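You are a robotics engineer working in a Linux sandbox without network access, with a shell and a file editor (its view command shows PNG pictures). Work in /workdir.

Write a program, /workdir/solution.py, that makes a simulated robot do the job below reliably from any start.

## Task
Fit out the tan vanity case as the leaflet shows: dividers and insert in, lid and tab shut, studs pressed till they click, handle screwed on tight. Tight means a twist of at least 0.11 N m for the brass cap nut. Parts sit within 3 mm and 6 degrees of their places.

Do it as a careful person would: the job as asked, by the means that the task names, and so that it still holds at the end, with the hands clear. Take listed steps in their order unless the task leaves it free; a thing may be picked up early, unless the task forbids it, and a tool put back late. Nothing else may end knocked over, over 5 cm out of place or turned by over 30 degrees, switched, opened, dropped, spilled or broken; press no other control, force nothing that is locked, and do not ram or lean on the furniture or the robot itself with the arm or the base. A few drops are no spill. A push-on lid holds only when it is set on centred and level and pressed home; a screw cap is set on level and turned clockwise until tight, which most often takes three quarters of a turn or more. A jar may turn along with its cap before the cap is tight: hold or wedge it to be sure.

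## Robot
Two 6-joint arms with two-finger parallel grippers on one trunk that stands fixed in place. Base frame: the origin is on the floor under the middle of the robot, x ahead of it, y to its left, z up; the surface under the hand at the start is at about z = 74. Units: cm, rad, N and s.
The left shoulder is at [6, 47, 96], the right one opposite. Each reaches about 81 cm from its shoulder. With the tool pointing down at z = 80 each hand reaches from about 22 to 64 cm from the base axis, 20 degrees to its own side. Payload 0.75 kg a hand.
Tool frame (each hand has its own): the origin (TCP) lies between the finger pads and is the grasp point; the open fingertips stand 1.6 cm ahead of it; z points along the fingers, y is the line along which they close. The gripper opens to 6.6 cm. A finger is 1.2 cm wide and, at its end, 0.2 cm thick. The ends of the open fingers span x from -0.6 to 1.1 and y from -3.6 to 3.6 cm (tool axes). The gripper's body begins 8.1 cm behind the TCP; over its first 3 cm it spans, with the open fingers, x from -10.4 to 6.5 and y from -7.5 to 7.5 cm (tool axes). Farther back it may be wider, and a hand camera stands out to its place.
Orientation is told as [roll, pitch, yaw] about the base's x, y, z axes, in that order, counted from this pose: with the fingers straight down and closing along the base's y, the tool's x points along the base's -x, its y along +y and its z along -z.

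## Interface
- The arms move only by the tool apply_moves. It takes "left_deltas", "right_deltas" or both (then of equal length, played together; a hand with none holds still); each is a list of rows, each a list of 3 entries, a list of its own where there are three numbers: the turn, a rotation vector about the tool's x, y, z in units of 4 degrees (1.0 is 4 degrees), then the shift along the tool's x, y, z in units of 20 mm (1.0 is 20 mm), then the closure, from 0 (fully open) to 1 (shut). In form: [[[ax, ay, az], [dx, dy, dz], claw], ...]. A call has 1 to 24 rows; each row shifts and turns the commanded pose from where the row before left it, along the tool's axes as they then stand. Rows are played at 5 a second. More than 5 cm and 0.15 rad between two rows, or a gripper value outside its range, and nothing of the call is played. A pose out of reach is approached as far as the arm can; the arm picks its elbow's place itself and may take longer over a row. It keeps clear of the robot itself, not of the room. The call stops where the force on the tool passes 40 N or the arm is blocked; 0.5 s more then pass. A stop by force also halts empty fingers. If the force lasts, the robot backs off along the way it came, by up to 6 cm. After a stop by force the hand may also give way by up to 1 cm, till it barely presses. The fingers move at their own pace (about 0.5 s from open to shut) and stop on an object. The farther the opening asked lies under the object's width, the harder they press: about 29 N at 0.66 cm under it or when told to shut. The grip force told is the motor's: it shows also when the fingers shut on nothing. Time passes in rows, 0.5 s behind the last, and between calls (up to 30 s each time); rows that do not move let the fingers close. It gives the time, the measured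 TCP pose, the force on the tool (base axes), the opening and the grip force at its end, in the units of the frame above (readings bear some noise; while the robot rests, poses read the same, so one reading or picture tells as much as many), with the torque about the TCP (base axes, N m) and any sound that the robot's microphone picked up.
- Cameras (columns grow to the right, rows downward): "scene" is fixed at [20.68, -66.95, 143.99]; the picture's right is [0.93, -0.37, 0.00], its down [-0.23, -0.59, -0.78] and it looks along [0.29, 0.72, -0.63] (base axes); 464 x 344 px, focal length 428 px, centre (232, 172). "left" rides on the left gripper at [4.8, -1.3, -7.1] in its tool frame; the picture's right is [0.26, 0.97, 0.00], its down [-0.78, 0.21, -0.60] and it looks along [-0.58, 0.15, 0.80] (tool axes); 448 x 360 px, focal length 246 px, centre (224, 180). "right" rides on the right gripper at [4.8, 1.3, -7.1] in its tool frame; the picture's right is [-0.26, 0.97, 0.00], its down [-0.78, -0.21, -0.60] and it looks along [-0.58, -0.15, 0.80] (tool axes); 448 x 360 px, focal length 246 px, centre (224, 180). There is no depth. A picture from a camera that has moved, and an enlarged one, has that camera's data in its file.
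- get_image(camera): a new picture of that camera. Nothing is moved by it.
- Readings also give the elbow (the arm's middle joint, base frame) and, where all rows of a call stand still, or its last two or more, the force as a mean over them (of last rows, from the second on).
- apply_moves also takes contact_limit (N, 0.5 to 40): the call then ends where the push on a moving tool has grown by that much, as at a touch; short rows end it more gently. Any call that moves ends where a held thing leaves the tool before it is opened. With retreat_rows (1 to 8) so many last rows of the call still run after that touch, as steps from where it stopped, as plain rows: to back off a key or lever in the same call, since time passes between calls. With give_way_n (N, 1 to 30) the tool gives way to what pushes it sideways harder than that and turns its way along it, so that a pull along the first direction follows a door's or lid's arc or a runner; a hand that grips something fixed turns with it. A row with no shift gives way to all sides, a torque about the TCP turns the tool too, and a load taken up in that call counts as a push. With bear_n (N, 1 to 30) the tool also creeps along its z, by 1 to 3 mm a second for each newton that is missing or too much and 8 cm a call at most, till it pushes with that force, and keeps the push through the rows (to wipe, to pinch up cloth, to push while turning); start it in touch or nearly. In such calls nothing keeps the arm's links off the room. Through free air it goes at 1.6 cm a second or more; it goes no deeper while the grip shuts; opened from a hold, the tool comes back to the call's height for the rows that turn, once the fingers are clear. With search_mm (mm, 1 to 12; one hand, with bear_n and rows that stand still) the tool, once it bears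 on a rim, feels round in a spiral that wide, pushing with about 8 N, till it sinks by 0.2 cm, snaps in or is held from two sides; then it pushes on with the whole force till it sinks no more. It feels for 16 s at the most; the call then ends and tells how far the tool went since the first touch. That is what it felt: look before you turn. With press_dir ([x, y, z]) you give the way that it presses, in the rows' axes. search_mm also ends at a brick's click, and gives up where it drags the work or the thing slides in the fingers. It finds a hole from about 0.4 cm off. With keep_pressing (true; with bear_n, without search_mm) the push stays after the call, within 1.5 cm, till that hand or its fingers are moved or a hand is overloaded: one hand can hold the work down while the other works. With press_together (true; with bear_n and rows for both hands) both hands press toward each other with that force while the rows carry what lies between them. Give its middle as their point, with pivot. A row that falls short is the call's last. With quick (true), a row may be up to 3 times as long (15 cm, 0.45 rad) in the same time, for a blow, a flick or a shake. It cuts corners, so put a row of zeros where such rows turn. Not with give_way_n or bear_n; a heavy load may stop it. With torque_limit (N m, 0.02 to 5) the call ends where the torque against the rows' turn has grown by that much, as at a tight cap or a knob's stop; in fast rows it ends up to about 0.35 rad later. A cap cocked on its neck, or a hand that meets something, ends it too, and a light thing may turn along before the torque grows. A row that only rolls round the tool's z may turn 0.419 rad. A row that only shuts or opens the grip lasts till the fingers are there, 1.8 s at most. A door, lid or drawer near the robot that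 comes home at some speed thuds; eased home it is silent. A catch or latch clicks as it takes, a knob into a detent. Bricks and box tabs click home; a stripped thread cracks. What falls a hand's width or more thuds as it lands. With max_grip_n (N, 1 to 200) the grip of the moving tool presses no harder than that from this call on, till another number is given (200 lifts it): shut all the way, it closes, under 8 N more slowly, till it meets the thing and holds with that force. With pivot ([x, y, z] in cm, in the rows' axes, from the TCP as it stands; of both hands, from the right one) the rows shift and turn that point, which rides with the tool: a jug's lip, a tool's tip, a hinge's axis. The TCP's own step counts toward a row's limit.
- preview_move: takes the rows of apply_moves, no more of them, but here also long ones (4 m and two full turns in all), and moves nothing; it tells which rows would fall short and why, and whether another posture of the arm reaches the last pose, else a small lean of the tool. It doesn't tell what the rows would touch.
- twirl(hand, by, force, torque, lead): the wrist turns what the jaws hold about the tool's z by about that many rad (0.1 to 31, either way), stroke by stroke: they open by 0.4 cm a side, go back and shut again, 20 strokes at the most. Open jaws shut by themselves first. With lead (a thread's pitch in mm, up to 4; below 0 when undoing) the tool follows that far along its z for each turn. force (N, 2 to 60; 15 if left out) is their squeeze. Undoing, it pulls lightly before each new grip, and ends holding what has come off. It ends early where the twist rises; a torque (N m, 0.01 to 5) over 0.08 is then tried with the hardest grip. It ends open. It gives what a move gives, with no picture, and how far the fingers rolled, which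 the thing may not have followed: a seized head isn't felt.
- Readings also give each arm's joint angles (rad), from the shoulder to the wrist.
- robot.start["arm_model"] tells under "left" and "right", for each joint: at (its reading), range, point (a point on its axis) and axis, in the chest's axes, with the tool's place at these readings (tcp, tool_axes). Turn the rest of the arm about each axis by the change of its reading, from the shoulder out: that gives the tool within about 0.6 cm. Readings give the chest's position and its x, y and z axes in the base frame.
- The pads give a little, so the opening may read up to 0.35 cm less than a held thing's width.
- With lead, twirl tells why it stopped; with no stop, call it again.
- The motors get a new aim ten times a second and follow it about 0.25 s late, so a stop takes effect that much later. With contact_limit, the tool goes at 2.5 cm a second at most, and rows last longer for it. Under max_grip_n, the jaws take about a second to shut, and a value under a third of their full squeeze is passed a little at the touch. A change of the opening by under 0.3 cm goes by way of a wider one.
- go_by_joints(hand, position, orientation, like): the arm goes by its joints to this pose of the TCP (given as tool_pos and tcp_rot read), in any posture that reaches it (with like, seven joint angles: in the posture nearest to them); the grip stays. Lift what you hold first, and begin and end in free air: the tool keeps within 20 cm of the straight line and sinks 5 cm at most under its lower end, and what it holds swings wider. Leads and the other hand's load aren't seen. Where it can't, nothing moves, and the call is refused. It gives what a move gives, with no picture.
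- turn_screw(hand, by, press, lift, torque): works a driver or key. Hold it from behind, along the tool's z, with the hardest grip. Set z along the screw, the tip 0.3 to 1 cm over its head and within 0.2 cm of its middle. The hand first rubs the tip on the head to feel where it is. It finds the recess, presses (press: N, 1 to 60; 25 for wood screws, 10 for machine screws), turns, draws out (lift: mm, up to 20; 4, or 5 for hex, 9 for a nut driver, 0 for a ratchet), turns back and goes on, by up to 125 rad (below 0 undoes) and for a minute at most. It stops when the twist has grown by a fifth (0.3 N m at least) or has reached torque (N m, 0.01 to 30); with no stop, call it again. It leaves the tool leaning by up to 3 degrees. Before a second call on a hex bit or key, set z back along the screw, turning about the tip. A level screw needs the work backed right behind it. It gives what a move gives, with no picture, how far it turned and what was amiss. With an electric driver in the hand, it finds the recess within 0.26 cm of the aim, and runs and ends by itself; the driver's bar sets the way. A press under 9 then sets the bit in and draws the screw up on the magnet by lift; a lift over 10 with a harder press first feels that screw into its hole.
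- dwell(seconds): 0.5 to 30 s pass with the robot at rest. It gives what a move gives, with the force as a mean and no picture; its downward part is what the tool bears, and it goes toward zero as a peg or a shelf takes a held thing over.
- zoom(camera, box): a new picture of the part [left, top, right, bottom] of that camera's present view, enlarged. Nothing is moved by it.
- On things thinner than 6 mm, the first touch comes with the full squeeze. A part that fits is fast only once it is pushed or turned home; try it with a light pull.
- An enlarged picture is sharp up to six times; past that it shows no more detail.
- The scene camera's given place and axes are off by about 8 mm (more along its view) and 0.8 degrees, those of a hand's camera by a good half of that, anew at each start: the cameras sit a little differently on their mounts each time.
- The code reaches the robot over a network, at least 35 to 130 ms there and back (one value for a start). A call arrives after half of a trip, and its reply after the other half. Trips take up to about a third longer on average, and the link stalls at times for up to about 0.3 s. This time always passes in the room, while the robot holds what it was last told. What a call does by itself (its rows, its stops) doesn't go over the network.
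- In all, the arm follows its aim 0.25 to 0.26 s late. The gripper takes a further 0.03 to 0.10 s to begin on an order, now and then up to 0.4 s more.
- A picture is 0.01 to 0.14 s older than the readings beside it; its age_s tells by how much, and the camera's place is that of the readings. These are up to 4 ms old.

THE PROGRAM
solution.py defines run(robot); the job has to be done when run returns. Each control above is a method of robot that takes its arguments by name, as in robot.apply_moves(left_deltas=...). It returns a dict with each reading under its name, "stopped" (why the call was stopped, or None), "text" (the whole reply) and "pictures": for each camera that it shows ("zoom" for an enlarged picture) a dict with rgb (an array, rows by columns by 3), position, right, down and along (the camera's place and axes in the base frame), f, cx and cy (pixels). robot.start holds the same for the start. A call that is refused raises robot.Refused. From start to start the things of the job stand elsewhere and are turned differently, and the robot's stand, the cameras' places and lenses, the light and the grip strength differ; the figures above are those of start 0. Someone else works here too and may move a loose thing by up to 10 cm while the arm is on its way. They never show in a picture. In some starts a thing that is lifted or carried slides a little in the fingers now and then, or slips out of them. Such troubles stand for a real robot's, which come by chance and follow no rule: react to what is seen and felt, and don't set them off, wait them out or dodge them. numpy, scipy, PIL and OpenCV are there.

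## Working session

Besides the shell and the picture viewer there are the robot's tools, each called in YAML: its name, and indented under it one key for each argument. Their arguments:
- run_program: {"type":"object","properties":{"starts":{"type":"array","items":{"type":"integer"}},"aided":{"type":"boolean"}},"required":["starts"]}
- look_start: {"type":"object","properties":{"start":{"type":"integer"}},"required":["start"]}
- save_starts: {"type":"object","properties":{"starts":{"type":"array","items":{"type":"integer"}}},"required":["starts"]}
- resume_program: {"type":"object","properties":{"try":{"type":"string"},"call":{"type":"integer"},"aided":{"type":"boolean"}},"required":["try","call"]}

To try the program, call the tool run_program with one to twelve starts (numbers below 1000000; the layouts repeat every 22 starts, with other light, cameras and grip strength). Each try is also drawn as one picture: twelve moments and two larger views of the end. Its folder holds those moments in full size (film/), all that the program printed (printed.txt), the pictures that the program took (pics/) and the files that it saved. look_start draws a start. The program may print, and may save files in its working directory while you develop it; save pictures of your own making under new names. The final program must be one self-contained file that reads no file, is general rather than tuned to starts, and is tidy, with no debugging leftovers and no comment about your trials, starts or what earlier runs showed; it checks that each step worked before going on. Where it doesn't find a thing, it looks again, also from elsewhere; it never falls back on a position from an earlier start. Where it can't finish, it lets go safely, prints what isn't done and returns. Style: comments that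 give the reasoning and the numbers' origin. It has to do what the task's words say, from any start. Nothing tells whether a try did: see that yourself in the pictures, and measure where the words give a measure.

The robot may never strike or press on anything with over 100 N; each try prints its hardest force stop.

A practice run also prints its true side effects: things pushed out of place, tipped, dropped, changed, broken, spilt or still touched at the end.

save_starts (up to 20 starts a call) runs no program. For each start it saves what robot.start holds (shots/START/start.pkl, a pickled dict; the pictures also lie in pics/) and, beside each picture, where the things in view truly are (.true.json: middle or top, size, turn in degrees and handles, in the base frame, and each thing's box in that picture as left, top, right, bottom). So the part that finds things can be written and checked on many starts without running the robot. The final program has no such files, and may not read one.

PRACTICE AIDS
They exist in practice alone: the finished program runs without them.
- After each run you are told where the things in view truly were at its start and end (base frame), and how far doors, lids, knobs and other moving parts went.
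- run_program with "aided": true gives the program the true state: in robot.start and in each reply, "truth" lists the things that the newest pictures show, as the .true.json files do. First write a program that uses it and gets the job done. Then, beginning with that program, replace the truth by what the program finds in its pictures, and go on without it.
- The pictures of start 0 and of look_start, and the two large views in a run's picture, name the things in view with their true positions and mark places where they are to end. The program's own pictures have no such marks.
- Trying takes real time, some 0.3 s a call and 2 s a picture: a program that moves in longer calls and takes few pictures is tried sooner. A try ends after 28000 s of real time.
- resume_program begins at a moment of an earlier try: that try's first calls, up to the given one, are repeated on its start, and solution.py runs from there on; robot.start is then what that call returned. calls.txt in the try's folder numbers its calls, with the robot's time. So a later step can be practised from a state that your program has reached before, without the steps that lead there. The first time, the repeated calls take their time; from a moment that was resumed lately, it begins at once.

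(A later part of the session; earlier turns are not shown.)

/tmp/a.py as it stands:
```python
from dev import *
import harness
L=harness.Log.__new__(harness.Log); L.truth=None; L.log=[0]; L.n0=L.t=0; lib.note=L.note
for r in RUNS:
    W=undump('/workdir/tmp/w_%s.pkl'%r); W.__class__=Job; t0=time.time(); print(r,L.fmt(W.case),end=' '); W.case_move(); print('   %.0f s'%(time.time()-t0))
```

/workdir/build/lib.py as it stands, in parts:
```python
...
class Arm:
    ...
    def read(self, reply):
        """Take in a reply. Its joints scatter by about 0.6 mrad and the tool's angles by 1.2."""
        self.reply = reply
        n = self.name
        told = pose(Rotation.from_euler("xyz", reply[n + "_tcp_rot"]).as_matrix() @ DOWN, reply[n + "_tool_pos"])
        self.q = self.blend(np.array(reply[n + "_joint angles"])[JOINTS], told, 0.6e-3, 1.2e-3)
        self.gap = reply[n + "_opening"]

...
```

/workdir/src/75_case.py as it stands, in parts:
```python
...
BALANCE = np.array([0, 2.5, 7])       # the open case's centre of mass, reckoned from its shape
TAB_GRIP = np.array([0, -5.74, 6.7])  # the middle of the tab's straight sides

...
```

```bash
cd /workdir; cat src/80_job.py; cat build/dev.py; cat tools/out; cat tools/fake.py
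```

```text
# ---------------------------------------------------------------- the job

FLOOR, RIBS = 0.5, 5.0                # heights in the case: of its floor, and of the tops of the grooves' ribs
SEATS = {LONG: FLOOR, SHORT: FLOOR, INSERT: FLOOR + 4.4, STUD: LID_TOP - 0.6, COLLAR: LID_TOP,
         HANDLE: LID_TOP + 0.7, NUT: LID_TOP + 1.1}
# A pin or post finds its hole from 1.5 mm off. After a miss the next try is made about that far aside.
PROBES = [(0, 0), (0, 0)] + [(0.14 * np.cos(a), 0.14 * np.sin(a)) for a in np.array([0, 180, 90, 270]) * DEG]
TIGHT = 0.15                          # N m: the 0.11 asked for, and the scatter of the reading


class Job(CaseHandler):
    """The leaflet's steps."""

    def hover(self, seats, height, aside=0.0):
        """Bring the held part over the easiest of its seats in the case. With the hand standing aside,
        the camera sees past the part. Measures part and case, and returns that seat and the view."""
        arm, part = self.left, self.left.load
        for _ in range(2):
            T = shift(z=height) @ self.case.T @ seats @ inv(arm.hold)
            cost = sum(self.bench.effort(arm, stop, arm.gap + 1, self.bench.others(part)) for stop in (T, T @ shift(-aside)))
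            cost += 0.2 * np.nan_to_num(abs(arm.solve(T) - arm.q).max(1))
            if np.isinf(cost.min()):
                raise Setback("the %s can't be brought to its place as it is held" % NAMES[part.shape])
            self.bench.go(arm, T[cost.argmin()] @ shift(-aside))
            view = snap(arm)
            close = snap(arm, moved(arm.tip(), [(1, 0, 0.5)])[0], 7) if part.shape in BRASSES else view
            self.check_hold(arm, close)
            if self.case_shows([view], [0.15, 0.15, 0.04, 0.002, 0.002, 0.008], 0.4):
                seat = seats[cost.argmin()]
                return turned_to(seat, (inv(self.case.T) @ part.T)[:3, 1]) if part.shape in BRASSES else seat, close
            self.find_case()
        raise Setback("the case doesn't show where it should")

    def held_height(self):
        """How high in the case the held part's underside is."""
        return (inv(self.case.T) @ self.left.tip() @ self.left.hold)[2, 3]

    def work_down(self, stops, wiggle):
        """Lead the held part through poses in the case, circling by wiggle so that it slips off an edge."""
        arm = self.left
        stops = [arm.tip() @ arm.hold] + [self.case.T @ stop for stop in stops]
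        T = np.vstack([between(a, b, 0.25)[1:] for a, b in zip(stops, stops[1:])])
        angle = 1.3 * np.arange(len(T) - 1)
        T[:-1, :2, 3] += wiggle * np.c_[np.cos(angle), np.sin(angle)]
        path = arm.solve(T @ inv(arm.hold))
        if np.isnan(path).any():
            raise Setback("out of the left arm's reach")
        arm.play(arm.aims_along(path, 0.3, fine=True))
        note("worked", gap_between(stops[-1], arm.tip() @ arm.hold) * [10, 10, 10, 57, 57, 57], arm.reply["left_force"])

    def offset(self, part, seat):
        """Look how a part sits: how far its middle is from where it belongs, and how far it is turned."""
        views = self.bench.inspect(self.use(self.left), part, 2, 24 if part.shape.radius > 2 else 14)
        if not self.case_shows(views):
            relative = inv(self.case.T) @ part.T
            self.find_case()
            part.T = self.case.T @ relative
            views = self.bench.inspect(self.left, part, 2, 20)
        trials = [Thing(part.shape, T) for T in between(self.case.T @ seat, part.T, 0.8)]
        for trial in trials:
            trial.quality = fit(trial, views, self.bench.others(part), [0.15, 0.15, 0.4, 0.04, 0.04, 0.02], 0.5)
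        best = max(trials, key=lambda trial: trial.quality + 0.05 * (trial is trials[0]))
        part.T, part.quality = best.T, best.quality
        error = inv(self.case.T @ seat) @ part.T
        way = moved(error, [part.shape.middle])[0] - part.shape.middle
        note("sits", np.array([t.quality for t in trials]), way * 10, tilt_of(error) / DEG, part)
        if part.quality < 0.28:
            self.bench.things.remove(part)
            self.missed[part.shape] = self.case.middle
            raise Setback("the %s is not in its place" % NAMES[part.shape])
        return way, tilt_of(error)

    def push_home(self, place, force):
        """Press with shut fingertips on a place in the case."""
        arm = self.left
        ways = pose(rx(np.array([0, 8, 15]) * DEG), place)[:, None, None] @ PLUMB
        T = self.easiest(shift(z=0.5) @ ways.reshape(-1, 1, 4, 4), 0, self.bench.others(*self.loose(*NAMES)) + [self.case])[0]
        arm.opening = 0
        self.bench.go(arm, T @ shift(z=-HOVER - max(RIM - place[2], 0)))
        arm.glide(T, 0.8)
        arm.settle(T, 0.06)
        arm.nudge(shift(z=-0.7) @ T, 2)
        arm.press(force)
        note("pushed", moved(inv(self.case.T), [arm.tip()[:3, 3]]) - place)
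        arm.press(0)
        arm.glide(T @ shift(z=-HOVER - max(RIM - place[2], 0)), 1.0)

    def accept(self, part, seat, force=0):
        """Make sure that a part sits in its place; one that stands proud is pressed home."""
        for attempt in range(4):
            way, lean = self.offset(part, seat)
            if norm(way) < 0.22 and lean < 5 * DEG:                   # the task allows 3 mm and 6 degrees
                self.fitted[part] = seat
                return self.put_case(self.case.T)
            if not force or attempt == 3 or norm(way[:2]) > 0.35 or lean > 12 * DEG:
                raise Setback("the %s doesn't sit in its place" % NAMES[part.shape])
            top = [1.0 * (part.shape is LONG), 0, part.shape.corners[:, 2].max()]
            self.push_home(moved(inv(self.case.T) @ part.T, [top])[0], force)

    def fit_inside(self, kind, again):
        """Lower a divider or the insert into the case. It has only a millimetre or two to spare, so it goes in
        askew: one end dips in well clear of the wall and is laid against it, and then the other end can't catch."""
        arm, rest = self.left, SEATS[kind]
        # Holding the long divider, the hand's rail would meet the open lid, so it leans away from it.
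        lean = pose(rx(4 * DEG * (kind is LONG)))
        seats = shift(z=RIM) @ lean @ pose(rz(np.pi / 2 * (kind is SHORT))) @ likenesses(kind)
        if not arm.load:
            self.fetch(kind, seats)
        seat, _ = self.hover(seats, 1.8)
        half = kind.corners.max(0)[:2]
        side = np.array([1.0, 1.0 * (kind is INSERT), 0])             # the end or corner that leads, in the part
        side *= np.sign((seat[:3, :3] @ side)[1] - 1e-6) * -1         # toward the front: the hand tips from the lid
        askew = seat @ pose(turn(0.5 * np.cross(UP, side / np.r_[half, 1])))
        dip = 0.5 * abs(side).sum()
        start = self.case.T @ shift(z=dip + 0.4) @ askew @ shift(*-0.25 * side) @ inv(arm.hold)
        arm.glide(start)
        arm.settle(start, 0.08)
        self.work_down([shift(z=dip - 0.6) @ askew @ shift(*-0.25 * side), shift(z=dip - 0.6) @ askew @ shift(*0.2 * side),
                        shift(z=-0.7) @ seat @ shift(*0.1 * side), shift(z=-1.3) @ seat], 0)
        self.check_hold(arm, snap(arm))
        home = shift(z=rest) @ inv(shift(z=RIM) @ lean) @ seat
        stops = [shift(z=RIBS + 0.3 - RIM) @ seat, shift(z=RIBS - 1.2 - RIM) @ seat] if kind in STOOD else []
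        for stop in stops + ([shift(z=2.2) @ home, home] if kind is SHORT else [home] if kind is INSERT else []):
            for wiggle in (0.0, 0.25):
                self.work_down([stop], wiggle)
                if self.held_height() < stop[2, 3] + 0.45:
                    break
            else:
                break
            if stop[2, 3] > RIBS:
                arm.settle(self.case.T @ stop @ inv(arm.hold), 0.08, 3)
        self.check_hold(arm, snap(arm))
        if self.held_height() > max(RIBS - 0.4, rest + 1.5) or tilt_of(arm.load.T) > 9 * DEG:
            arm.glide(shift(z=RIM + 2.5 - self.held_height()) @ arm.tip())
            raise Setback("the %s caught on the way in" % NAMES[kind])
        part = arm.load
        self.let_go(arm)
        self.accept(part, home, 7)

    def mark(self, shape, at, view):
        """Where a hole or post of the lid is in the case's frame, by a close view of it."""
        mark = Thing(shape, self.case.T @ shift(*at))
        quality = fit(mark, [view], self.bench.others(self.case) + [Thing(BARE_LID, self.case.T)],
                      [0.06, 0.06, 0.01, 0.001, 0.001, 0.001], 0.2)
        found = (inv(self.case.T) @ mark.T)[:2, 3]
        note("mark", quality, (found - at) * 10)
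        return found if quality > SEEN else np.array(at)

    def mate(self, at, entry, sure):
        """Start the held part on a post or in a hole, whose mouth it meets at the height entry. It has
        found it if it sinks by sure. Sliding about would drag the case along, so the hand pecks."""
        arm, kind = self.left, self.left.load.shape
        for probe in PROBES:
            aside = 0 if kind is HANDLE else kind.corners[:, 0].max() + 0.6
            seat, view = self.hover(shift(*at, entry) @ likenesses(kind), 1.5, aside)
            if kind is not HANDLE:
                seat[:2, 3] = self.mark(HOLE if kind is STUD else POST, at, view)
            T = shift(*probe) @ self.case.T @ seat @ inv(arm.hold)
            arm.play(arm.aims_along(arm.solve(pose(p=np.outer([1.2, 0.5], UP)) @ T), 0.5, fine=True))
            arm.settle(shift(z=0.22) @ T, 0.04)
            arm.nudge(shift(z=-sure - 0.3) @ T, 3)
            note("peck", self.held_height() - entry, gap_between(T, arm.tip()) * [10, 10, 10, 57, 57, 57], arm.reply["left_force"])
            if self.held_height() < entry - sure:
                return seat
            arm.glide(shift(z=1.5) @ T)
        raise Setback("the %s did not find its place" % NAMES[kind])

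    def fit_stud(self, at, again):
        arm = self.left
        if not arm.load:
            self.fetch(STUD, shift(*at, LID_TOP) @ likenesses(STUD), 50 * DEG)
        arm.heard = ""
        seat = self.mate(at, LID_TOP, 0.15)
        for force in (5, 9, 13, 18):
            if "snap" not in arm.heard:
                arm.press(force)
                note("press", force, self.held_height() - SEATS[STUD], arm.reply["left_force"])
        part, seat[:3, 3] = arm.load, (*at, SEATS[STUD])
        arm.press(0)
        self.let_go(arm)
        if "snap" not in arm.heard:
            self.push_home(moved(inv(self.case.T) @ part.T, [1.68 * UP])[0], 20)
        self.accept(part, seat, 20)

    def fit_on_posts(self, kind, at, again):
        """Slip a collar over a post, or the handle over both."""
        arm = self.left
        if not arm.load:
            self.fetch(kind, shift(*at, SEATS[kind] + 0.5) @ likenesses(kind))
        seat = self.mate(at, POST_TOP, 0.25)
        seat[2, 3] = SEATS[kind] + 0.1
        for wiggle in (0, 0.2):
            if self.held_height() > SEATS[kind] + 0.4:
                self.work_down([seat], wiggle)
        part, seat[:3, 3] = arm.load, (*at, SEATS[kind])
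        self.let_go(arm)
        self.accept(part, seat)

    def regrip_nut(self, at, height, q6):
        """Open, turn the last joint back to q6 and take the nut again, on that joint's axis."""
        arm = self.left
        arm.press(0, 1)
        arm.grip(2.6)
        arm.spin(q6 - arm.q[5], 0.41)
        T = pose(rz(yaw_of(arm.tip() @ pose(DOWN))) @ DOWN, moved(self.case.T, [(*at, height)])[0]) @ shift(0.3)
        arm.settle(T, 0.07, 4)
        if not 1.35 < arm.grip(0) < 1.95:
            raise Setback("the fingers missed the cap nut")

    def fit_nut(self, at, again):
        arm = self.left
        if not arm.load:
            self.fetch(NUT, shift(*at, POST_TOP) @ likenesses(NUT), 1 * DEG)
        seat = self.mate(at, POST_TOP, 0.15)
        part, axis = arm.load, seat[:2, 3].copy()
        part.T, arm.load, seat[:3, 3] = arm.tip() @ arm.hold, None, (*at, SEATS[NUT])
        # The thread takes five and a half turns. Lowering the last joint's angle turns the nut clockwise.
        turned_by, height = 0, POST_TOP - 0.1
        for _ in range(10):
            before = arm.q[5]
            free = arm.spin(min(-2.75 - before, -0.1), 0.4 if turned_by < 27 else 0.24, torque_limit=0.08)
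            turned_by += before - arm.q[5]
            note("stroke", turned_by, arm.gap, arm.reply["left_torque"], moved(inv(self.case.T), [arm.tip()[:3, 3]]))
            if not free and turned_by > 25 or turned_by > 42:
                break
            self.regrip_nut(axis, height, 2.75)
        # The case would turn along, so the hand bears down on it. The fingers slip before the thread strips.
        twists = []
        for _ in range(2):
            self.regrip_nut(axis, height, max(arm.q[5], -1.5))
            arm.press(9)
            for _ in range(7):
                arm.spin(-0.07, 0.08)
                twists.append(abs(arm.reply["left_torque"][2]))
        note("twists", np.array(twists))
        arm.press(0)
        self.let_go(arm)
        self.accept(part, seat)

    def recover(self):
        """After a setback, free any hand that holds nothing, or nothing that it can go on with."""
        for arm in self.arms:
            part = arm.load
            if part and part is not self.case and arm.gap < GRIPS[part.shape][0] - (0.28 if part.shape in STOOD else 0.5):
                self.bench.things.remove(part)
                self.missed[part.shape], arm.load = arm.tip()[:3, 3], None
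            elif part is self.case or not part and self.bench.distance(arm.tip()[None, :3, 3], self.bench.things) < 1.5:
                self.let_go(arm)

    def steps(self):
        yield "the survey", lambda again: self.survey()
        yield "standing the case within reach", lambda again: self.bring_case()
        for kind in (LONG, SHORT, INSERT):
            yield "the " + NAMES[kind], partial(self.fit_inside, kind)
        yield "the lid", self.shut_lid
        yield "the tab", self.shut_tab
        for number, at in enumerate(HOLES, 1):
            yield "stud %d" % number, partial(self.fit_stud, at)
        for number, at in enumerate(POSTS, 1):
            yield "collar %d" % number, partial(self.fit_on_posts, COLLAR, at)
        yield "the handle", partial(self.fit_on_posts, HANDLE, (0, 0))
        for number, at in enumerate(POSTS, 1):
            yield "cap nut %d" % number, partial(self.fit_nut, at)

    def attempt(self, name, step, tries=4):
        for number in range(tries):
            try:
                if number:
                    self.recover()
                step(again=number > 0)
                return True
            except Setback as setback:
                print("%s: %s" % (name, setback))
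        return False
import sys,os,glob,pickle,time,json
sys.path.insert(0,'/workdir/build')
import lib
from lib import *
np.set_printoptions(precision=2,suppress=True,linewidth=200)
lib.note=lambda *a:None
def TP(x,y,z,yaw=0,pit=0,rol=0): return pose(rz(yaw*DEG)@ry(pit*DEG)@rx(rol*DEG)@DOWN,[x,y,z])
class Stub: pass
def load(d,arms=None):
    "views of a run, with the arms given or fresh ones"
    d='/workdir/runs/'+d; log=pickle.load(open(d+'/log.pkl','rb'))
    if arms is None:
        R=Stub(); R.start=log[0][2]; arms=[Arm(R,h) for h in('left','right')]
        for A in arms: A.robot=None
    fs=sorted((f for f in glob.glob(d+'/pics/*.png') if int(os.path.basename(f).split('_')[0])>0),key=lambda f:int(os.path.basename(f).split('_')[0]))
    fs=fs[len(fs)-sum(bool(r['pictures']) for n,k,r in log[1:]):]
    V=[];i=0
    for n,k,r in log:
        if 'left_tool_pos' in r:
            for A in arms: A.read(r)
        if r['pictures'] and n!='start':
            f=fs[i]; i+=1
            if k['camera']=='scene': continue
            p=dict(list(r['pictures'].values())[0]); p['rgb']=cv2.imread(f)[...,::-1].copy()
            v=View(arms[k['camera']=='right'],p); v.file=f; v.n=int(os.path.basename(f).split('_')[0]); v.truth=r.get('truth'); V.append(v)
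    return arms,V,log
def survey(d,fresh=False):
    f='/workdir/tmp/sv_%s.pkl'%d
    if os.path.exists(f) and not fresh: return pickle.load(open(f,'rb'))
    arms,V,log=load(d); V=V[:38]
    for A in arms: A.white=table_colour([v for v in V if v.arm is A])
    X=calibrate(arms,V); tr={}
    for n,k,r in log:
        for t in r.get('truth') or []: tr[(t['name'],)+tuple(np.round(t['centre']))]=t
    out=(arms,V,X,list(tr.values())); pickle.dump(out,open(f,'wb')); return out
RUNS=['025_start%d'%s for s in(0,1,2,6,7,8,9,10)]+['004_start3','004_start5']
STAND = Shape([block((-5, 5), (-3.6, 3.6), (0, 0.6), WOOD)]+ [block((-3.5, 3.5), (y - 0.25, y + 0.25), (0.6, 2), WOOD) for y in (-2.7, -1.7, 1.7, 2.7)])
def true_things(tr,case=OPEN):
    K={'vanity case':(case,3.9,0),'long divider':(LONG,2.2,0),'short divider':(SHORT,2.2,0),'insert':(INSERT,1.3,0),'leather handle':(HANDLE,1.5,0),'collar':(COLLAR,.35,0),'cap nut':(NUT,1,0),'corner stud':(STUD,.85,0),'divider stand':(STAND,1,90)}
    out=[]
    for t in tr:
        for k,(s,h,a) in K.items():
            if t['name'].endswith(k):
                th=Thing(s,pose(rz(((t.get('yaw') or 0)+a)*DEG),np.array(t['centre'])-[0,0,h])); th.name=k; th.tilt=t.get('tilt') or 0; out.append(th)
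    return out
def draw(v,things,k=2):
    im=cv2.resize(v.rgb[...,::-1],None,fx=k,fy=k,interpolation=cv2.INTER_CUBIC); im=np.clip(im*(150/v.arm.white.max()),0,255).astype(np.uint8); al=things+fingers_in(v)
    for th in al:
        e=th.shape.edges; P=moved(th.T,e[:,0]); r=P-v.camera[:3,3]; f=np.einsum('nkj,nj->nk',e[:,2:]@th.T[:3,:3].T,r)
        m=((f[:,0]*f[:,1]<0)|(th.shape.kinds<0))&v.holds(v.project(P))
        if not m.any(): continue
        d,_,_=cast(v.camera[:3,3],unit(r[m]),al)
        for u in v.project(P[m][d>norm(r[m])-0.15]): cv2.circle(im,tuple(np.round(((u+.5)*k-.5)*16).astype(int).tolist()),14,(0,255,0),-1,cv2.LINE_AA,4)
    cv2.putText(im,str(getattr(v,'n','')),(3,14),0,.5,(0,255,255)); return im
def sheet(ims,cols,f='/workdir/tmp/m.png'):
    ims=list(ims); ims+=[ims[0]*0]*(-len(ims)%cols); cv2.imwrite(f,np.vstack([np.hstack(ims[i:i+cols]) for i in range(0,len(ims),cols)]))
def tune(make,p0,sets,names=None,iters=4,reach=0.3,sig=0.15):
    """Fit shape parameters. sets: list of (thing, views, others, spread, hands). Edge points are assumed to keep to their plane."""
    p=np.array(p0,float)
    for it in range(iters):
        sh=make(p); alt=[make(p+0.02*e) for e in np.eye(len(p))]; H=np.eye(len(p))/sig**2; g=-(p-p0)/sig**2; Q=[]
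        for t,views,others,spread,hands in sets:
            t.shape=sh; Q.append(fit(t,views,others,spread,reach,hands)); A=[];B=[];r=[];w=[]
            for v in views:
                o=[x for x in others if x is not t]+fingers_in(v)*hands; s=Scan(t,v,o,reach)
                if len(s.points)<4: continue
                m=s.peaks*np.exp(-.5*(s.places*s.step/max(s.scale*reach/(it+1.5),1.2))**2); b=m.argmax(1); rows=np.arange(len(b))
                u=v.project(moved(t.T,s.points)); cols=[]
                for a in [sh]+alt:
                    P=moved(t.T,a.edges[:,0]); f=np.einsum('nkj,nj->nk',a.edges[:,2:]@t.T[:3,:3].T,P-v.camera[:3,3]); k=(f[:,0]*f[:,1]<0)|(a.kinds<0)
                    d=norm(s.points[:,None]-a.edges[k,0][None]); j=d.argmin(1); cols.append(np.clip(((v.project(P[k][j])-u)*s.normals).sum(1)/s.step/0.02,-2*s.scale/s.step,2*s.scale/s.step))
                A.append(np.array(cols[1:]).T); B.append(s.motion); r.append(s.places[rows,b]); w.append(m[rows,b]/np.hypot(.5,.025*s.scale/s.step)**2/4)
            if not A: continue
            A,B,r,w=np.vstack(A),np.vstack(B),np.concatenate(r),np.concatenate(w)
            Bi=inv(B.T@(B*w[:,None])+np.diag(np.array(spread,float)**-2)); AB=A.T@(B*w[:,None])
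            H+=A.T@(A*w[:,None])-AB@Bi@AB.T; g+=A.T@(w*r)-AB@Bi@(B.T@(w*r))
        p=p+np.linalg.solve(H,g); print('q %.3f'%np.mean(Q),np.round(p,3).tolist())
    print('sd',np.round(np.sqrt(np.diag(inv(H))),3).tolist())
    for t,*_ in sets: t.shape=make(p)
    return p
def crop(v,p,h=3.5):
    u=v.project(p); s=v.f/v.local(p)[2]*h*2/150
    im=cv2.warpAffine(v.rgb[...,::-1],np.array([[s,0,u[0]-75*s],[0,s,u[1]-75*s]]),(150,150),flags=cv2.INTER_CUBIC|cv2.WARP_INVERSE_MAP); return np.clip(im*(150/v.arm.white.max()),0,255).astype(np.uint8)
def mosaic(V,k=5):
    g=np.stack(np.meshgrid(np.arange(ROOM[0,0],ROOM[1,0],1/k)-.4,np.arange(ROOM[0,1],ROOM[1,1],1/k)-.4,[74.],indexing='ij'),-1)[:,:,0]; o=[]
    for v in V:
        u=v.project(g); im=cv2.remap(v.rgb/v.arm.white,u.astype(np.float32),None,1); im[~v.holds(u)|(im.max(2)<.35)]=np.nan; o.append(im)
    import warnings; warnings.simplefilter('ignore')
    return np.clip(np.nan_to_num(np.nanmedian(o,0))[...,::-1]*150,0,255).astype(np.uint8)

from harness import dump,undump,LET
#!/bin/bash
cat $(ls -d /workdir/runs/* | tail -1)/out.txt | sed 's/  */ /g'
# kinematic stand-in for the robot, to catch plain coding errors before a real try
import sys,pickle; sys.path.insert(0,'/workdir')
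import numpy as np, solution as S
class Fake:
    class Refused(Exception): pass
    def __init__(s,n):
        import json,glob
        s.start=pickle.load(open('/workdir/shots/%s/start.pkl'%n,'rb')); s.r=dict(s.start)
        f=glob.glob('/workdir/runs/011_start%s/log.pkl'%n)
        if f: s.start['truth']=s.r['truth']=pickle.load(open(f[0],'rb'))[0][2]['truth']
        s.A={h:S.Arm(s,h) for h in('left','right')}; s.t=0
    def apply_moves(s,**k):
        for h,A in s.A.items():
            if h+'_deltas' not in k: continue
            assert len(k[h+'_deltas'])<=24
            for a,t,c in k[h+'_deltas']:
                assert S.norm(t)*2<=5 and (S.norm(a)*4*S.DEG<=0.15 or not any(a[:2])) and 0<=c<=1,(a,t,c)
                A.command=A.command@S.pose(S.turn(np.array(a)*4*S.DEG),np.array(t)*2); q=A.unchain(A.command); assert not np.isnan(q).any()
                A.q=np.clip(A.q,2*q-A.aim_for(q,np.ones(6)),2*q-A.aim_for(q,-np.ones(6))); s.t+=.2
            T=A.chain(A.q)[2]; s.r.update({h+'_tool_pos':T[:3,3],h+'_tcp_rot':S.Rotation.from_matrix(T[:3,:3]@S.DOWN).as_euler('xyz'),h+'_joint angles':np.insert(A.q,2,0),h+'_opening':6.6*(1-c),h+'_mean force':[0,0,0]})
        s.t+=.55; s.r['time']=s.t; s.r['stopped']=None; return dict(s.r)
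    def get_image(s,**k): return dict(s.r)
    zoom=dwell=go_by_joints=get_image
if __name__=='__main__':
    F=Fake(sys.argv[1]); S.main(S.Log(F)); print(F.t)
```

```bash
cd /workdir; python - <<'E'
s=open('src/75_case.py').read()
s=s.replace('''TAB_GRIP =''','''CARRY = 4.5                           # the case is carried this high: over the handle, which stands 3 cm
TAB_GRIP =''',1)
open('src/75_case.py','w').write(s)
E
tools/mk; cd build; timeout 550 python - </tmp/a.py
```

```text
025_start0 Ca[52.34 9.42 77.89] y72.1 t0 #0 0s case move [inf] 4.45 Ca[45.5 35 77.89] y12.0 t0 [-3.03 8.21 16.85]
   1 s
025_start1 Ca[45.43 17.17 77.91] y-0.2 t0 #0 0s case move [0.6] 0.60 None None
   1 s
025_start2 Ca[53.25 24.57 77.84] y171.7 t0 #0 0s case move [inf] 0.40 Ca[50 24.5 77.84] y-84.0 t0 [0 -5.22 5.3]
   1 s
025_start6 Ca[52.2 16.32 77.91] y134.7 t0 #0 0s case move [inf] 0.47 Ca[45.5 21.5 77.91] y144.0 t0 [-0.17 -5.22 5.36]
   2 s
025_start7 Ca[61.29 14.52 77.89] y98.2 t0 #0 0s case move [inf] 3.74 Ca[51.5 29 77.89] y144.0 t0 [3.03 8.21 16.85]
   2 s
025_start8 Ca[40.9 7.82 77.87] y-80.5 t0 #0 0s case move [inf] 2.40 Ca[39.5 9.5 77.87] y-84.0 t0 [0 -5.22 5.3]
   1 s
025_start9 Ca[51.38 23.65 77.84] y14.0 t0 #0 0s case move [inf] 0.26 Ca[50 27.5 77.84] y-168.0 t0 [0 -5.22 5.3]
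   1 s
025_start10 Ca[54.48 17.24 77.89] y7.3 t0 #0 0s case move [inf] 2.88 Ca[48.5 24.5 77.89] y120.0 t0 [0.31 -5.22 5.44]
   2 s
004_start3 Ca[53.34 5.32 77.88] y95.1 t0 #0 0s case move [inf] 2.59 Ca[50 35 77.88] y0.0 t0 [8.7 -1 5.3]
   1 s
004_start5 Ca[45.26 18.28 77.89] y83.7 t0 #0 0s case move [inf] 0.45 Ca[48.5 24.5 77.89] y180.0 t0 [0 -5.22 5.3]
   1 s
```

```bash
cd /workdir; sed -i 's|^import harness$|import harness\nS=int(os.getcwd().split("start")[-1].split("_")[0]) if "start" in os.getcwd() else -1|' tools/dev; tools/dev "**(dict(last=4) if S in (0,3,6,8) else dict(skip=(2,3,4,8,9,10),last=11))"; cat solution.py
```

```text
/workdir/frozen/030300
import os,sys
for k in ('OMP_NUM_THREADS','OPENBLAS_NUM_THREADS','MKL_NUM_THREADS'): os.environ[k]='1'
sys.path.insert(0,'/workdir/frozen/030300')
import harness
S=int(os.getcwd().split("start")[-1].split("_")[0]) if "start" in os.getcwd() else -1
def run(robot): harness.job(robot,**(dict(last=4) if S in (0,3,6,8) else dict(skip=(2,3,4,8,9,10),last=11)))
```

run_program:
  starts: [0,3,6,8,1,5,9,10]
  aided: true

```text
start 0: the program ran to its end; ended at 380 s after 209 calls; force stops 0; side effects: none; picture: runs/026_start0/film.png
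truly, at the start (base frame, cm): tan vanity case middle [52.2, 9.4, 77.9], turned 72.0 degrees; long divider middle [52.7, 27.9, 76.8], turned 9.0 degrees; short divider middle [53.4, 23.5, 76.8], turned 9.0 degrees; cream jewellery insert middle [35.5, 4.2, 75.3], turned 95.0 degrees; leather handle middle [32.0, 23.1, 75.5], turned -106.0 degrees; brass handle collar middle [52.2, -14.2, 75.3], turned 59.0 degrees; brass handle collar middle [29.8, -8.1, 74.3], turned 56.0 degrees; brass cap nut middle [53.4, -23.4, 74.9], turned 177.0 degrees; brass cap nut middle [35.8, -24.2, 75.0], turned 75.0 degrees; brass corner stud middle [53.8, -25.8, 74.8], turned -50.0 degrees; brass corner stud middle [46.2, -24.7, 74.8], turned -14.0 degrees; brass corner stud middle [62.2, -17.1, 74.8], turned 111.0 degrees; brass corner stud middle [28.5, -14.4, 74.8], turned -176.0 degrees; closing tab middle [43.4, 12.3, 94.7], turned to 85.0 degrees (shut 0.0, open 100.0); vanity case lid middle [45.1, 11.7, 87.1], turned to 102.0 degrees (shut 0.0, open 102.0); divider stand middle [53.1, 25.7, 75.0], turned -81.0 degrees
truly, at the end (base frame, cm): tan vanity case middle [46.2, 35.1, 77.9], turned 15.0 degrees; long divider middle [46.1, 35.1, 76.7], turned 15.0 degrees; short divider middle [46.1, 35.1, 76.7], turned 106.0 degrees; cream jewellery insert middle [38.1, 8.0, 75.3], turned -120.0 degrees; brass handle collar middle [52.2, -14.2, 75.3], turned 59.0 degrees; brass handle collar middle [29.8, -8.1, 74.3], turned 56.0 degrees; brass cap nut middle [53.4, -23.4, 74.9], turned 177.0 degrees; brass cap nut middle [35.8, -24.2, 75.0], turned 75.0 degrees; brass corner stud middle [53.8, -25.8, 74.8], turned -50.0 degrees; brass corner stud middle [46.2, -24.7, 74.8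], turned -14.0 degrees; brass corner stud middle [62.2, -17.1, 74.8], turned 111.0 degrees; brass corner stud middle [28.5, -14.4, 74.8], turned -176.0 degrees; closing tab middle [43.7, 44.2, 94.6], turned to 91.3 degrees (shut 0.0, open 100.0); vanity case lid middle [44.2, 42.3, 87.1], turned to 102.0 degrees (shut 0.0, open 102.0); brown oil bottle middle [35.8, 43.3, 77.3], turned -90.0 degrees; white cleaner bottle middle [35.8, 49.3, 77.7], turned -90.0 degrees
truly, parts that move: closing tab turns from 0 (shut) to 100 (open) degrees: 85 at the start, 85 to 91.5 on the way, 91.3 at the end; vanity case lid turns from 0 (shut) to 102 (open) degrees: 102 at the start, 100.9 to 102 on the way, 102 at the end

start 3: the program ran to its end; ended at 287 s after 160 calls; force stops 3, the hardest at 40 N; side effects: none; picture: runs/026_start3/film.png
truly, at the start (base frame, cm): tan vanity case middle [54.0, 5.3, 77.9], turned 95.0 degrees; long divider middle [30.8, 26.4, 76.8], turned 19.0 degrees; short divider middle [32.2, 22.2, 76.8], turned 19.0 degrees; cream jewellery insert middle [37.5, 2.6, 75.3], turned -117.0 degrees; leather handle middle [50.4, 23.7, 75.5], turned -4.0 degrees; brass handle collar middle [48.2, -14.2, 75.3], turned -15.0 degrees; brass handle collar middle [31.1, -27.5, 74.3], turned -152.0 degrees; brass cap nut middle [26.9, -15.2, 75.0], turned 175.0 degrees; brass cap nut middle [58.3, -20.9, 75.0], turned 167.0 degrees; brass corner stud middle [24.6, -0.5, 74.8], turned 128.0 degrees; brass corner stud middle [23.0, -4.4, 74.8], turned -76.0 degrees; brass corner stud middle [33.4, 16.6, 74.8], turned -19.0 degrees; brass corner stud middle [55.5, -7.3, 74.8], turned 81.0 degrees; closing tab middle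 [44.8, 4.5, 94.7], turned to 85.0 degrees (shut 0.0, open 100.0); vanity case lid middle [46.5, 4.6, 87.1], turned to 102.0 degrees (shut 0.0, open 102.0); divider stand middle [31.5, 24.3, 75.0], turned -71.0 degrees
truly, at the end (base frame, cm): tan vanity case middle [50.8, 10.4, 77.9], turned 97.0 degrees; long divider middle [30.8, 26.4, 76.8], turned 19.0 degrees; short divider middle [32.2, 22.2, 76.8], turned 19.0 degrees; cream jewellery insert middle [37.2, 2.6, 75.3], turned -116.0 degrees; leather handle middle [50.4, 23.7, 75.5], turned -4.0 degrees; brass handle collar middle [48.2, -14.2, 75.3], turned -15.0 degrees; brass handle collar middle [31.1, -27.5, 74.3], turned -152.0 degrees; brass cap nut middle [26.9, -15.2, 75.0], turned 175.0 degrees; brass cap nut middle [58.3, -20.9, 75.0], turned 167.0 degrees; brass corner stud middle [24.6, -0.5, 74.8], turned 128.0 degrees; brass corner stud middle [23.0, -4.4, 74.8], turned -76.0 degrees; brass corner stud middle [55.5, -7.3, 74.8], turned 81.0 degrees; brown oil bottle middle [30.8, 43.3, 77.3], turned -90.0 degrees; white cleaner bottle middle [30.8, 49.3, 77.7], turned -90.0 degrees; white paint trough middle [28.7, -39.5, 75.5], turned -90.0 degrees; grey suede eraser middle [24.8, 46.3, 75.5], turned -94.0 degrees
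truly, parts that move: closing tab turns from 0 (shut) to 100 (open) degrees: 85 at the start, 85 to 85.8 on the way, 85.8 at the end; vanity case lid turns from 0 (shut) to 102 (open) degrees: 102 at the start, 102 to 102 on the way, 102 at the end

start 6: the program ran to its end; ended at 406 s after 242 calls; force stops 1, the hardest at 40 N; side effects: none; picture: runs/026_start6/film.png
truly, at the start (base frame, cm): tan vanity case middle [52.3, 15.9, 77.9], turned 134.0 degrees; long divider middle [52.1, 35.5, 76.8], turned -35.0 degrees; short divider middle [49.5, 31.9, 76.8], turned -35.0 degrees; cream jewellery insert middle [27.2, 20.6, 75.3], turned -90.0 degrees; leather handle middle [30.0, 38.5, 75.5], turned 152.0 degrees; brass handle collar middle [28.5, -5.1, 74.3], turned 65.0 degrees; brass handle collar middle [37.6, 8.1, 74.3], turned -26.0 degrees; brass cap nut middle [39.1, -1.9, 76.0], turned 139.0 degrees; brass cap nut middle [31.4, 7.6, 75.0], turned -169.0 degrees; brass corner stud middle [57.5, 2.8, 74.8], turned 106.0 degrees; brass corner stud middle [36.3, -11.8, 74.8], turned 149.0 degrees; brass corner stud middle [36.2, 14.8, 74.8], turned 170.0 degrees; closing tab middle [45.7, 9.5, 94.7], turned to 85.0 degrees (shut 0.0, open 100.0); vanity case lid middle [47.0, 10.7, 87.1], turned to 102.0 degrees (shut 0.0, open 102.0); fittings board middle [40.5, -4.5, 74.5], turned -90.0 degrees; brown oil bottle middle [30.8, 53.3, 77.3], turned -90.0 degrees
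truly, at the end (base frame, cm): tan vanity case middle [47.1, 21.0, 77.9], turned 140.0 degrees; long divider middle [47.1, 20.9, 76.7], turned -40.0 degrees; short divider middle [47.1, 21.0, 76.7], turned 52.0 degrees; cream jewellery insert middle [28.7, 23.5, 75.3], turned -91.0 degrees; leather handle middle [30.0, 38.5, 75.5], turned 152.0 degrees; brass handle collar middle [28.5, -5.1, 74.3], turned 65.0 degrees; brass handle collar middle [37.6, 8.1, 74.3], turned -26.0 degrees; brass cap nut middle [39.1, -1.9, 76.0], turned 139.0 degrees; brass cap nut middle [31.4, 7.6, 75.0], turned -169.0 degrees; trough lid middle [27.5, -40.8, 75.2], turned -90.0 degrees; closing tab middle [41.1, 14.0, 94.7], turned to 85.6 degrees (shut 0.0, open 100.0); brown oil bottle middle [30.8, 53.3, 77.3], turned -90.0 degrees; white paint trough middle [28.7, -29.5, 75.5], turned -90.0 degrees; roller base middle [41.2, -43.0, 78.0], turned -90.0 degrees; vanity case lid middle [42.2, 15.3, 87.1], turned to 102.0 degrees (shut 0.0, open 102.0); roller cheek middle [43.5, -30.5, 76.3], turned -90.0 degrees
truly, parts that move: closing tab turns from 0 (shut) to 100 (open) degrees: 85 at the start, 85 to 85.6 on the way, 85.6 at the end; vanity case lid turns from 0 (shut) to 102 (open) degrees: 102 at the start, 102 to 102 on the way, 102 at the end

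start 8: the program ran to its end; ended at 362 s after 211 calls; force stops 0; side effects: none; picture: runs/026_start8/film.png
truly, at the start (base frame, cm): tan vanity case middle [41.7, 7.8, 77.9], turned -81.0 degrees; long divider middle [42.9, 33.7, 76.8], turned -27.0 degrees; short divider middle [41.0, 29.8, 76.8], turned -27.0 degrees; cream jewellery insert middle [27.5, 2.4, 75.3], turned -94.0 degrees; leather handle middle [33.3, 21.4, 75.5], turned 0.0 degrees; brass handle collar middle [29.8, -21.9, 74.3], turned -21.0 degrees; brass handle collar middle [23.0, -15.8, 74.3], turned 174.0 degrees; brass cap nut middle [57.6, -1.7, 75.0], turned 11.0 degrees; brass cap nut middle [42.7, -17.5, 76.0], turned -10.0 degrees; brass corner stud middle [52.2, -23.9, 74.8], turned -9.0 degrees; brass corner stud middle [55.7, -6.3, 74.8], turned 158.0 degrees; brass corner stud middle [55.9, -17.0, 74.8], turned -154.0 degrees; closing tab middle [50.8, 9.3, 94.7], turned to 85.0 degrees (shut 0.0, open 100.0); vanity case lid middle [49.1, 9.0, 87.1], turned to 102.0 degrees (shut 0.0, open 102.0); fittings board middle [38.5, -13.6, 74.5], turned -90.0 degrees; roller cheek middle [43.5, -33.5, 76.3], turned -90.0 degrees
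truly, at the end (base frame, cm): tan vanity case middle [32.0, 19.0, 77.9], turned 165.0 degrees; short divider middle [32.0, 19.0, 76.7], turned 76.0 degrees; cream jewellery insert middle [32.9, 1.8, 75.3], turned 0.0 degrees; leather handle middle [56.9, 27.7, 75.5], turned 89.0 degrees; brass handle collar middle [29.8, -21.9, 74.3], turned -21.0 degrees; brass handle collar middle [23.0, -15.8, 74.3], turned 174.0 degrees; brass cap nut middle [57.6, -1.7, 75.0], turned 11.0 degrees; brass cap nut middle [42.7, -17.5, 76.0], turned -10.0 degrees; brass corner stud middle [52.2, -23.9, 74.8], turned -9.0 degrees; brass corner stud middle [55.7, -6.3, 74.8], turned 158.0 degrees; brass corner stud middle [55.9, -17.0, 74.8], turned -154.0 degrees; white cleaner bottle middle [30.8, 49.3, 77.7], turned -90.0 degrees; white paint trough middle [28.7, -39.5, 75.5], turned -90.0 degrees; roller cheek middle [43.5, -40.5, 76.3], turned -90.0 degrees; trough lid middle [27.5, -50.8, 75.2], turned -90.0 degrees; closing tab middle [29.5, 10.2, 94.7], turned to 85.1 degrees (shut 0.0, open 100.0)
truly, parts that move: closing tab turns from 0 (shut) to 100 (open) degrees: 85 at the start, 85 to 85.1 on the way, 85.1 at the end; vanity case lid turns from 0 (shut) to 102 (open) degrees: 102 at the start, 102 to 102 on the way, 102 at the end

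start 1: the program ran to its end; ended at 288 s after 170 calls; force stops 0; side effects: none; picture: runs/026_start1/film.png
truly, at the start (base frame, cm): tan vanity case middle [45.5, 17.0, 77.9], turned 0.0 degrees; long divider middle [34.1, 35.4, 76.8], turned 12.0 degrees; short divider middle [35.0, 31.1, 76.8], turned 12.0 degrees; cream jewellery insert middle [29.2, 17.8, 75.3], turned -93.0 degrees; leather handle middle [47.7, 36.1, 75.5], turned 106.0 degrees; brass handle collar middle [45.9, 6.2, 74.3], turned -87.0 degrees; brass handle collar middle [62.1, -6.8, 74.3], turned 107.0 degrees; brass cap nut middle [38.4, 7.7, 75.0], turned -131.0 degrees; brass cap nut middle [36.8, 2.5, 74.9], turned -6.0 degrees; brass corner stud middle [43.1, -17.9, 74.8], turned -157.0 degrees; brass corner stud middle [64.0, 13.7, 74.8], turned 123.0 degrees; closing tab middle [45.5, 26.2, 94.7], turned to 85.0 degrees (shut 0.0, open 100.0); vanity case lid middle [45.5, 24.5, 87.1], turned to 102.0 degrees (shut 0.0, open 102.0); fittings board middle [40.5, -4.5, 74.5], turned -90.0 degrees; roller cheek middle [43.5, -23.5, 76.3], turned -90.0 degrees; white paint trough middle [28.7, -29.5, 75.5], turned -90.0 degrees
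truly, at the end (base frame, cm): tan vanity case middle [45.2, 17.2, 77.9], turned -1.0 degrees; long divider middle [34.1, 35.4, 76.8], turned 12.0 degrees; short divider middle [35.0, 31.1, 76.8], turned 12.0 degrees; cream jewellery insert middle [29.2, 17.8, 75.3], turned -93.0 degrees; leather handle middle [47.7, 36.1, 75.5], turned 106.0 degrees; brass handle collar middle [39.2, 17.4, 83.6], turned -93.0 degrees; brass handle collar middle [62.1, -6.8, 74.3], turned 107.0 degrees; brass cap nut middle [38.4, 7.7, 75.0], turned -131.0 degrees; brass cap nut middle [36.8, 2.5, 74.9], turned -6.0 degrees; brass corner stud middle [43.1, -17.9, 74.8], turned -157.0 degrees; brass corner stud middle [37.7, 13.3, 83.5], turned -159.0 degrees; trough lid middle [27.5, -40.8, 75.2], turned -90.0 degrees; brown oil bottle middle [30.8, 53.3, 77.3], turned -90.0 degrees; divider stand middle [34.6, 33.3, 75.0], turned -78.0 degrees; white paint trough middle [28.7, -29.5, 75.5], turned -90.0 degrees; roller base middle [41.2, -43.0, 78.0], turned -90.0 degrees
truly, parts that move: closing tab turns from 0 (shut) to 100 (open) degrees: 85 at the start, 0 to 100 on the way, 0 at the end; vanity case lid turns from 0 (shut) to 102 (open) degrees: 102 at the start, -0 to 102 on the way, -0 at the end

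start 5: the program ran to its end; ended at 369 s after 206 calls; force stops 0; side effects: none; picture: runs/026_start5/film.png
truly, at the start (base frame, cm): tan vanity case middle [44.9, 18.1, 77.9], turned 84.0 degrees; long divider middle [47.1, 39.4, 76.8], turned 2.0 degrees; short divider middle [47.3, 35.0, 76.8], turned 2.0 degrees; cream jewellery insert middle [30.6, 9.2, 75.3], turned -100.0 degrees; leather handle middle [30.7, 29.3, 75.5], turned -60.0 degrees; brass handle collar middle [58.9, 6.9, 74.3], turned -120.0 degrees; brass handle collar middle [36.9, -14.5, 75.3], turned -136.0 degrees; brass cap nut middle [45.6, -12.4, 76.0], turned -23.0 degrees; brass cap nut middle [59.3, -21.5, 75.0], turned -102.0 degrees; brass corner stud middle [63.3, -13.0, 74.8], turned 66.0 degrees; brass corner stud middle [39.9, -0.3, 74.8], turned 6.0 degrees; brass corner stud middle [26.4, -3.8, 74.8], turned -98.0 degrees; brass corner stud middle [42.5, 5.5, 74.8], turned 170.0 degrees; closing tab middle [35.7, 19.1, 94.7], turned to 85.0 degrees (shut 0.0, open 100.0); vanity case lid middle [37.4, 19.0, 87.1], turned to 102.0 degrees (shut 0.0, open 102.0); divider stand middle [47.2, 37.2, 75.0], turned -88.0 degrees
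truly, at the end (base frame, cm): tan vanity case middle [45.4, 19.8, 77.9], turned -84.0 degrees; long divider middle [47.1, 39.4, 76.8], turned 2.0 degrees; cream jewellery insert middle [30.6, 9.2, 75.3], turned -100.0 degrees; leather handle middle [30.7, 29.3, 75.5], turned -60.0 degrees; brass handle collar middle [58.9, 6.9, 74.3], turned -120.0 degrees; brass handle collar middle [36.9, -14.5, 75.3], turned -136.0 degrees; brass cap nut middle [45.6, -12.4, 76.0], turned -23.0 degrees; brass cap nut middle [59.3, -21.5, 75.0], turned -102.0 degrees; brass corner stud middle [63.3, -13.0, 74.8], turned 66.0 degrees; brass corner stud middle [39.9, -0.3, 74.8], turned 6.0 degrees; brass corner stud middle [40.5, 26.8, 83.5], turned -89.0 degrees; brass corner stud middle [42.5, 5.5, 74.8], turned 170.0 degrees; brown oil bottle middle [30.8, 48.3, 77.3], turned -90.0 degrees; white paint trough middle [28.7, -34.5, 75.5], turned -90.0 degrees; trough lid middle [27.5, -45.8, 75.2], turned -90.0 degrees; white cleaner bottle middle [30.8, 54.3, 77.7], turned -90.0 degrees
truly, parts that move: closing tab turns from 0 (shut) to 100 (open) degrees: 85 at the start, 0 to 100 on the way, 0 at the end; vanity case lid turns from 0 (shut) to 102 (open) degrees: 102 at the start, -0 to 102 on the way, -0 at the end

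start 9: the program ran to its end; ended at 413 s after 241 calls; force stops 0; side effects: none; picture: runs/026_start9/film.png
truly, at the start (base frame, cm): tan vanity case middle [51.2, 23.0, 77.9], turned 13.0 degrees; long divider middle [50.3, 48.4, 76.8], turned -17.0 degrees; short divider middle [49.1, 44.2, 76.8], turned -17.0 degrees; cream jewellery insert middle [32.1, 20.1, 75.3], turned -87.0 degrees; leather handle middle [43.9, 36.6, 75.5], turned -165.0 degrees; brass handle collar middle [29.0, -4.2, 74.3], turned 164.0 degrees; brass handle collar middle [68.1, 16.0, 74.3], turned 144.0 degrees; brass cap nut middle [30.9, 5.1, 75.0], turned -108.0 degrees; brass cap nut middle [59.7, -2.6, 75.0], turned -148.0 degrees; brass corner stud middle [33.1, -14.6, 74.8], turned -102.0 degrees; brass corner stud middle [40.3, 12.3, 74.8], turned 49.0 degrees; closing tab middle [49.1, 32.0, 94.7], turned to 85.0 degrees (shut 0.0, open 100.0); vanity case lid middle [49.5, 30.3, 87.1], turned to 102.0 degrees (shut 0.0, open 102.0); fittings board middle [45.5, 0.5, 74.5], turned -90.0 degrees; roller cheek middle [48.5, -18.5, 76.3], turned -90.0 degrees; white paint trough middle [33.7, -24.5, 75.5], turned -90.0 degrees
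truly, at the end (base frame, cm): tan vanity case middle [50.0, 26.9, 77.9], turned -169.0 degrees; long divider middle [50.3, 48.4, 76.8], turned -17.0 degrees; short divider middle [49.1, 44.2, 76.8], turned -17.0 degrees; cream jewellery insert middle [32.1, 20.1, 75.3], turned -87.0 degrees; leather handle middle [43.9, 36.6, 75.5], turned -165.0 degrees; brass handle collar middle [55.9, 28.0, 83.6], turned -146.0 degrees; brass handle collar middle [68.1, 16.0, 74.3], turned 144.0 degrees; brass cap nut middle [30.9, 5.1, 75.0], turned -108.0 degrees; brass cap nut middle [59.7, -2.6, 75.0], turned -148.0 degrees; brass corner stud middle [33.1, -14.6, 74.8], turned -102.0 degrees; brass corner stud middle [56.6, 32.4, 83.5], turned 86.0 degrees; trough lid middle [32.5, -35.8, 75.2], turned -90.0 degrees; red thumb nut middle [31.0, -51.5, 74.7], turned -90.0 degrees; vanity case lid middle [50.0, 26.9, 82.5], turned to -0.0 degrees (shut 0.0, open 102.0); black bearing keeper middle [39.5, -51.8, 75.8], turned -90.0 degrees; white paint trough middle [33.7, -24.5, 75.5], turned -90.0 degrees
truly, parts that move: closing tab turns from 0 (shut) to 100 (open) degrees: 85 at the start, 0 to 100 on the way, 0 at the end; vanity case lid turns from 0 (shut) to 102 (open) degrees: 102 at the start, -0 to 102 on the way, -0 at the end

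start 10: the program ran to its end; ended at 404 s after 201 calls; force stops 1, the hardest at 40 N; side effects: none; picture: runs/026_start10/film.png
truly, at the start (base frame, cm): tan vanity case middle [54.3, 18.0, 77.9], turned 8.0 degrees; long divider middle [54.5, 40.9, 76.8], turned 23.0 degrees; short divider middle [56.2, 36.9, 76.8], turned 23.0 degrees; cream jewellery insert middle [28.5, 16.5, 75.3], turned -80.0 degrees; leather handle middle [35.9, 40.4, 75.5], turned -37.0 degrees; brass handle collar middle [45.4, 4.4, 74.3], turned 155.0 degrees; brass handle collar middle [39.6, 13.5, 74.3], turned -179.0 degrees; brass corner stud middle [40.6, 21.9, 74.8], turned -164.0 degrees; brass corner stud middle [42.9, -19.0, 74.8], turned 8.0 degrees; brass corner stud middle [55.6, 2.2, 74.8], turned -175.0 degrees; closing tab middle [53.0, 27.1, 94.7], turned to 85.0 degrees (shut 0.0, open 100.0); fittings board middle [40.5, -4.5, 74.5], turned -90.0 degrees; vanity case lid middle [53.3, 25.4, 87.1], turned to 102.0 degrees (shut 0.0, open 102.0); roller cheek middle [43.5, -23.5, 76.3], turned -90.0 degrees; white paint trough middle [28.7, -29.5, 75.5], turned -90.0 degrees; roller cheek middle [43.5, -30.5, 76.3], turned -90.0 degrees
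truly, at the end (base frame, cm): tan vanity case middle [48.4, 25.5, 77.9], turned 118.0 degrees; long divider middle [54.5, 40.9, 76.8], turned 23.0 degrees; short divider middle [56.2, 36.9, 76.8], turned 23.0 degrees; cream jewellery insert middle [28.5, 16.5, 75.3], turned -80.0 degrees; leather handle middle [35.9, 40.4, 75.5], turned -37.0 degrees; brass handle collar middle [45.4, 4.4, 74.3], turned 155.0 degrees; brass handle collar middle [39.6, 13.5, 74.3], turned -179.0 degrees; brass corner stud middle [42.9, -19.0, 74.8], turned 8.0 degrees; brass corner stud middle [55.6, 2.2, 74.8], turned -175.0 degrees; closing tab middle [42.1, 22.1, 95.1], turned to 86.2 degrees (shut 0.0, open 100.0); vanity case lid middle [42.6, 22.4, 87.4], turned to 93.0 degrees (shut 0.0, open 102.0); trough lid middle [27.5, -40.8, 75.2], turned -90.0 degrees; brown oil bottle middle [30.8, 53.3, 77.3], turned -90.0 degrees; white paint trough middle [28.7, -29.5, 75.5], turned -90.0 degrees; roller base middle [41.2, -43.0, 78.0], turned -90.0 degrees; roller cheek middle [43.5, -30.5, 76.3], turned -90.0 degrees
truly, parts that move: closing tab turns from 0 (shut) to 100 (open) degrees: 85 at the start, 85 to 86.2 on the way, 86.2 at the end; vanity case lid turns from 0 (shut) to 102 (open) degrees: 102 at the start, 93 to 102 on the way, 93 at the end
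```

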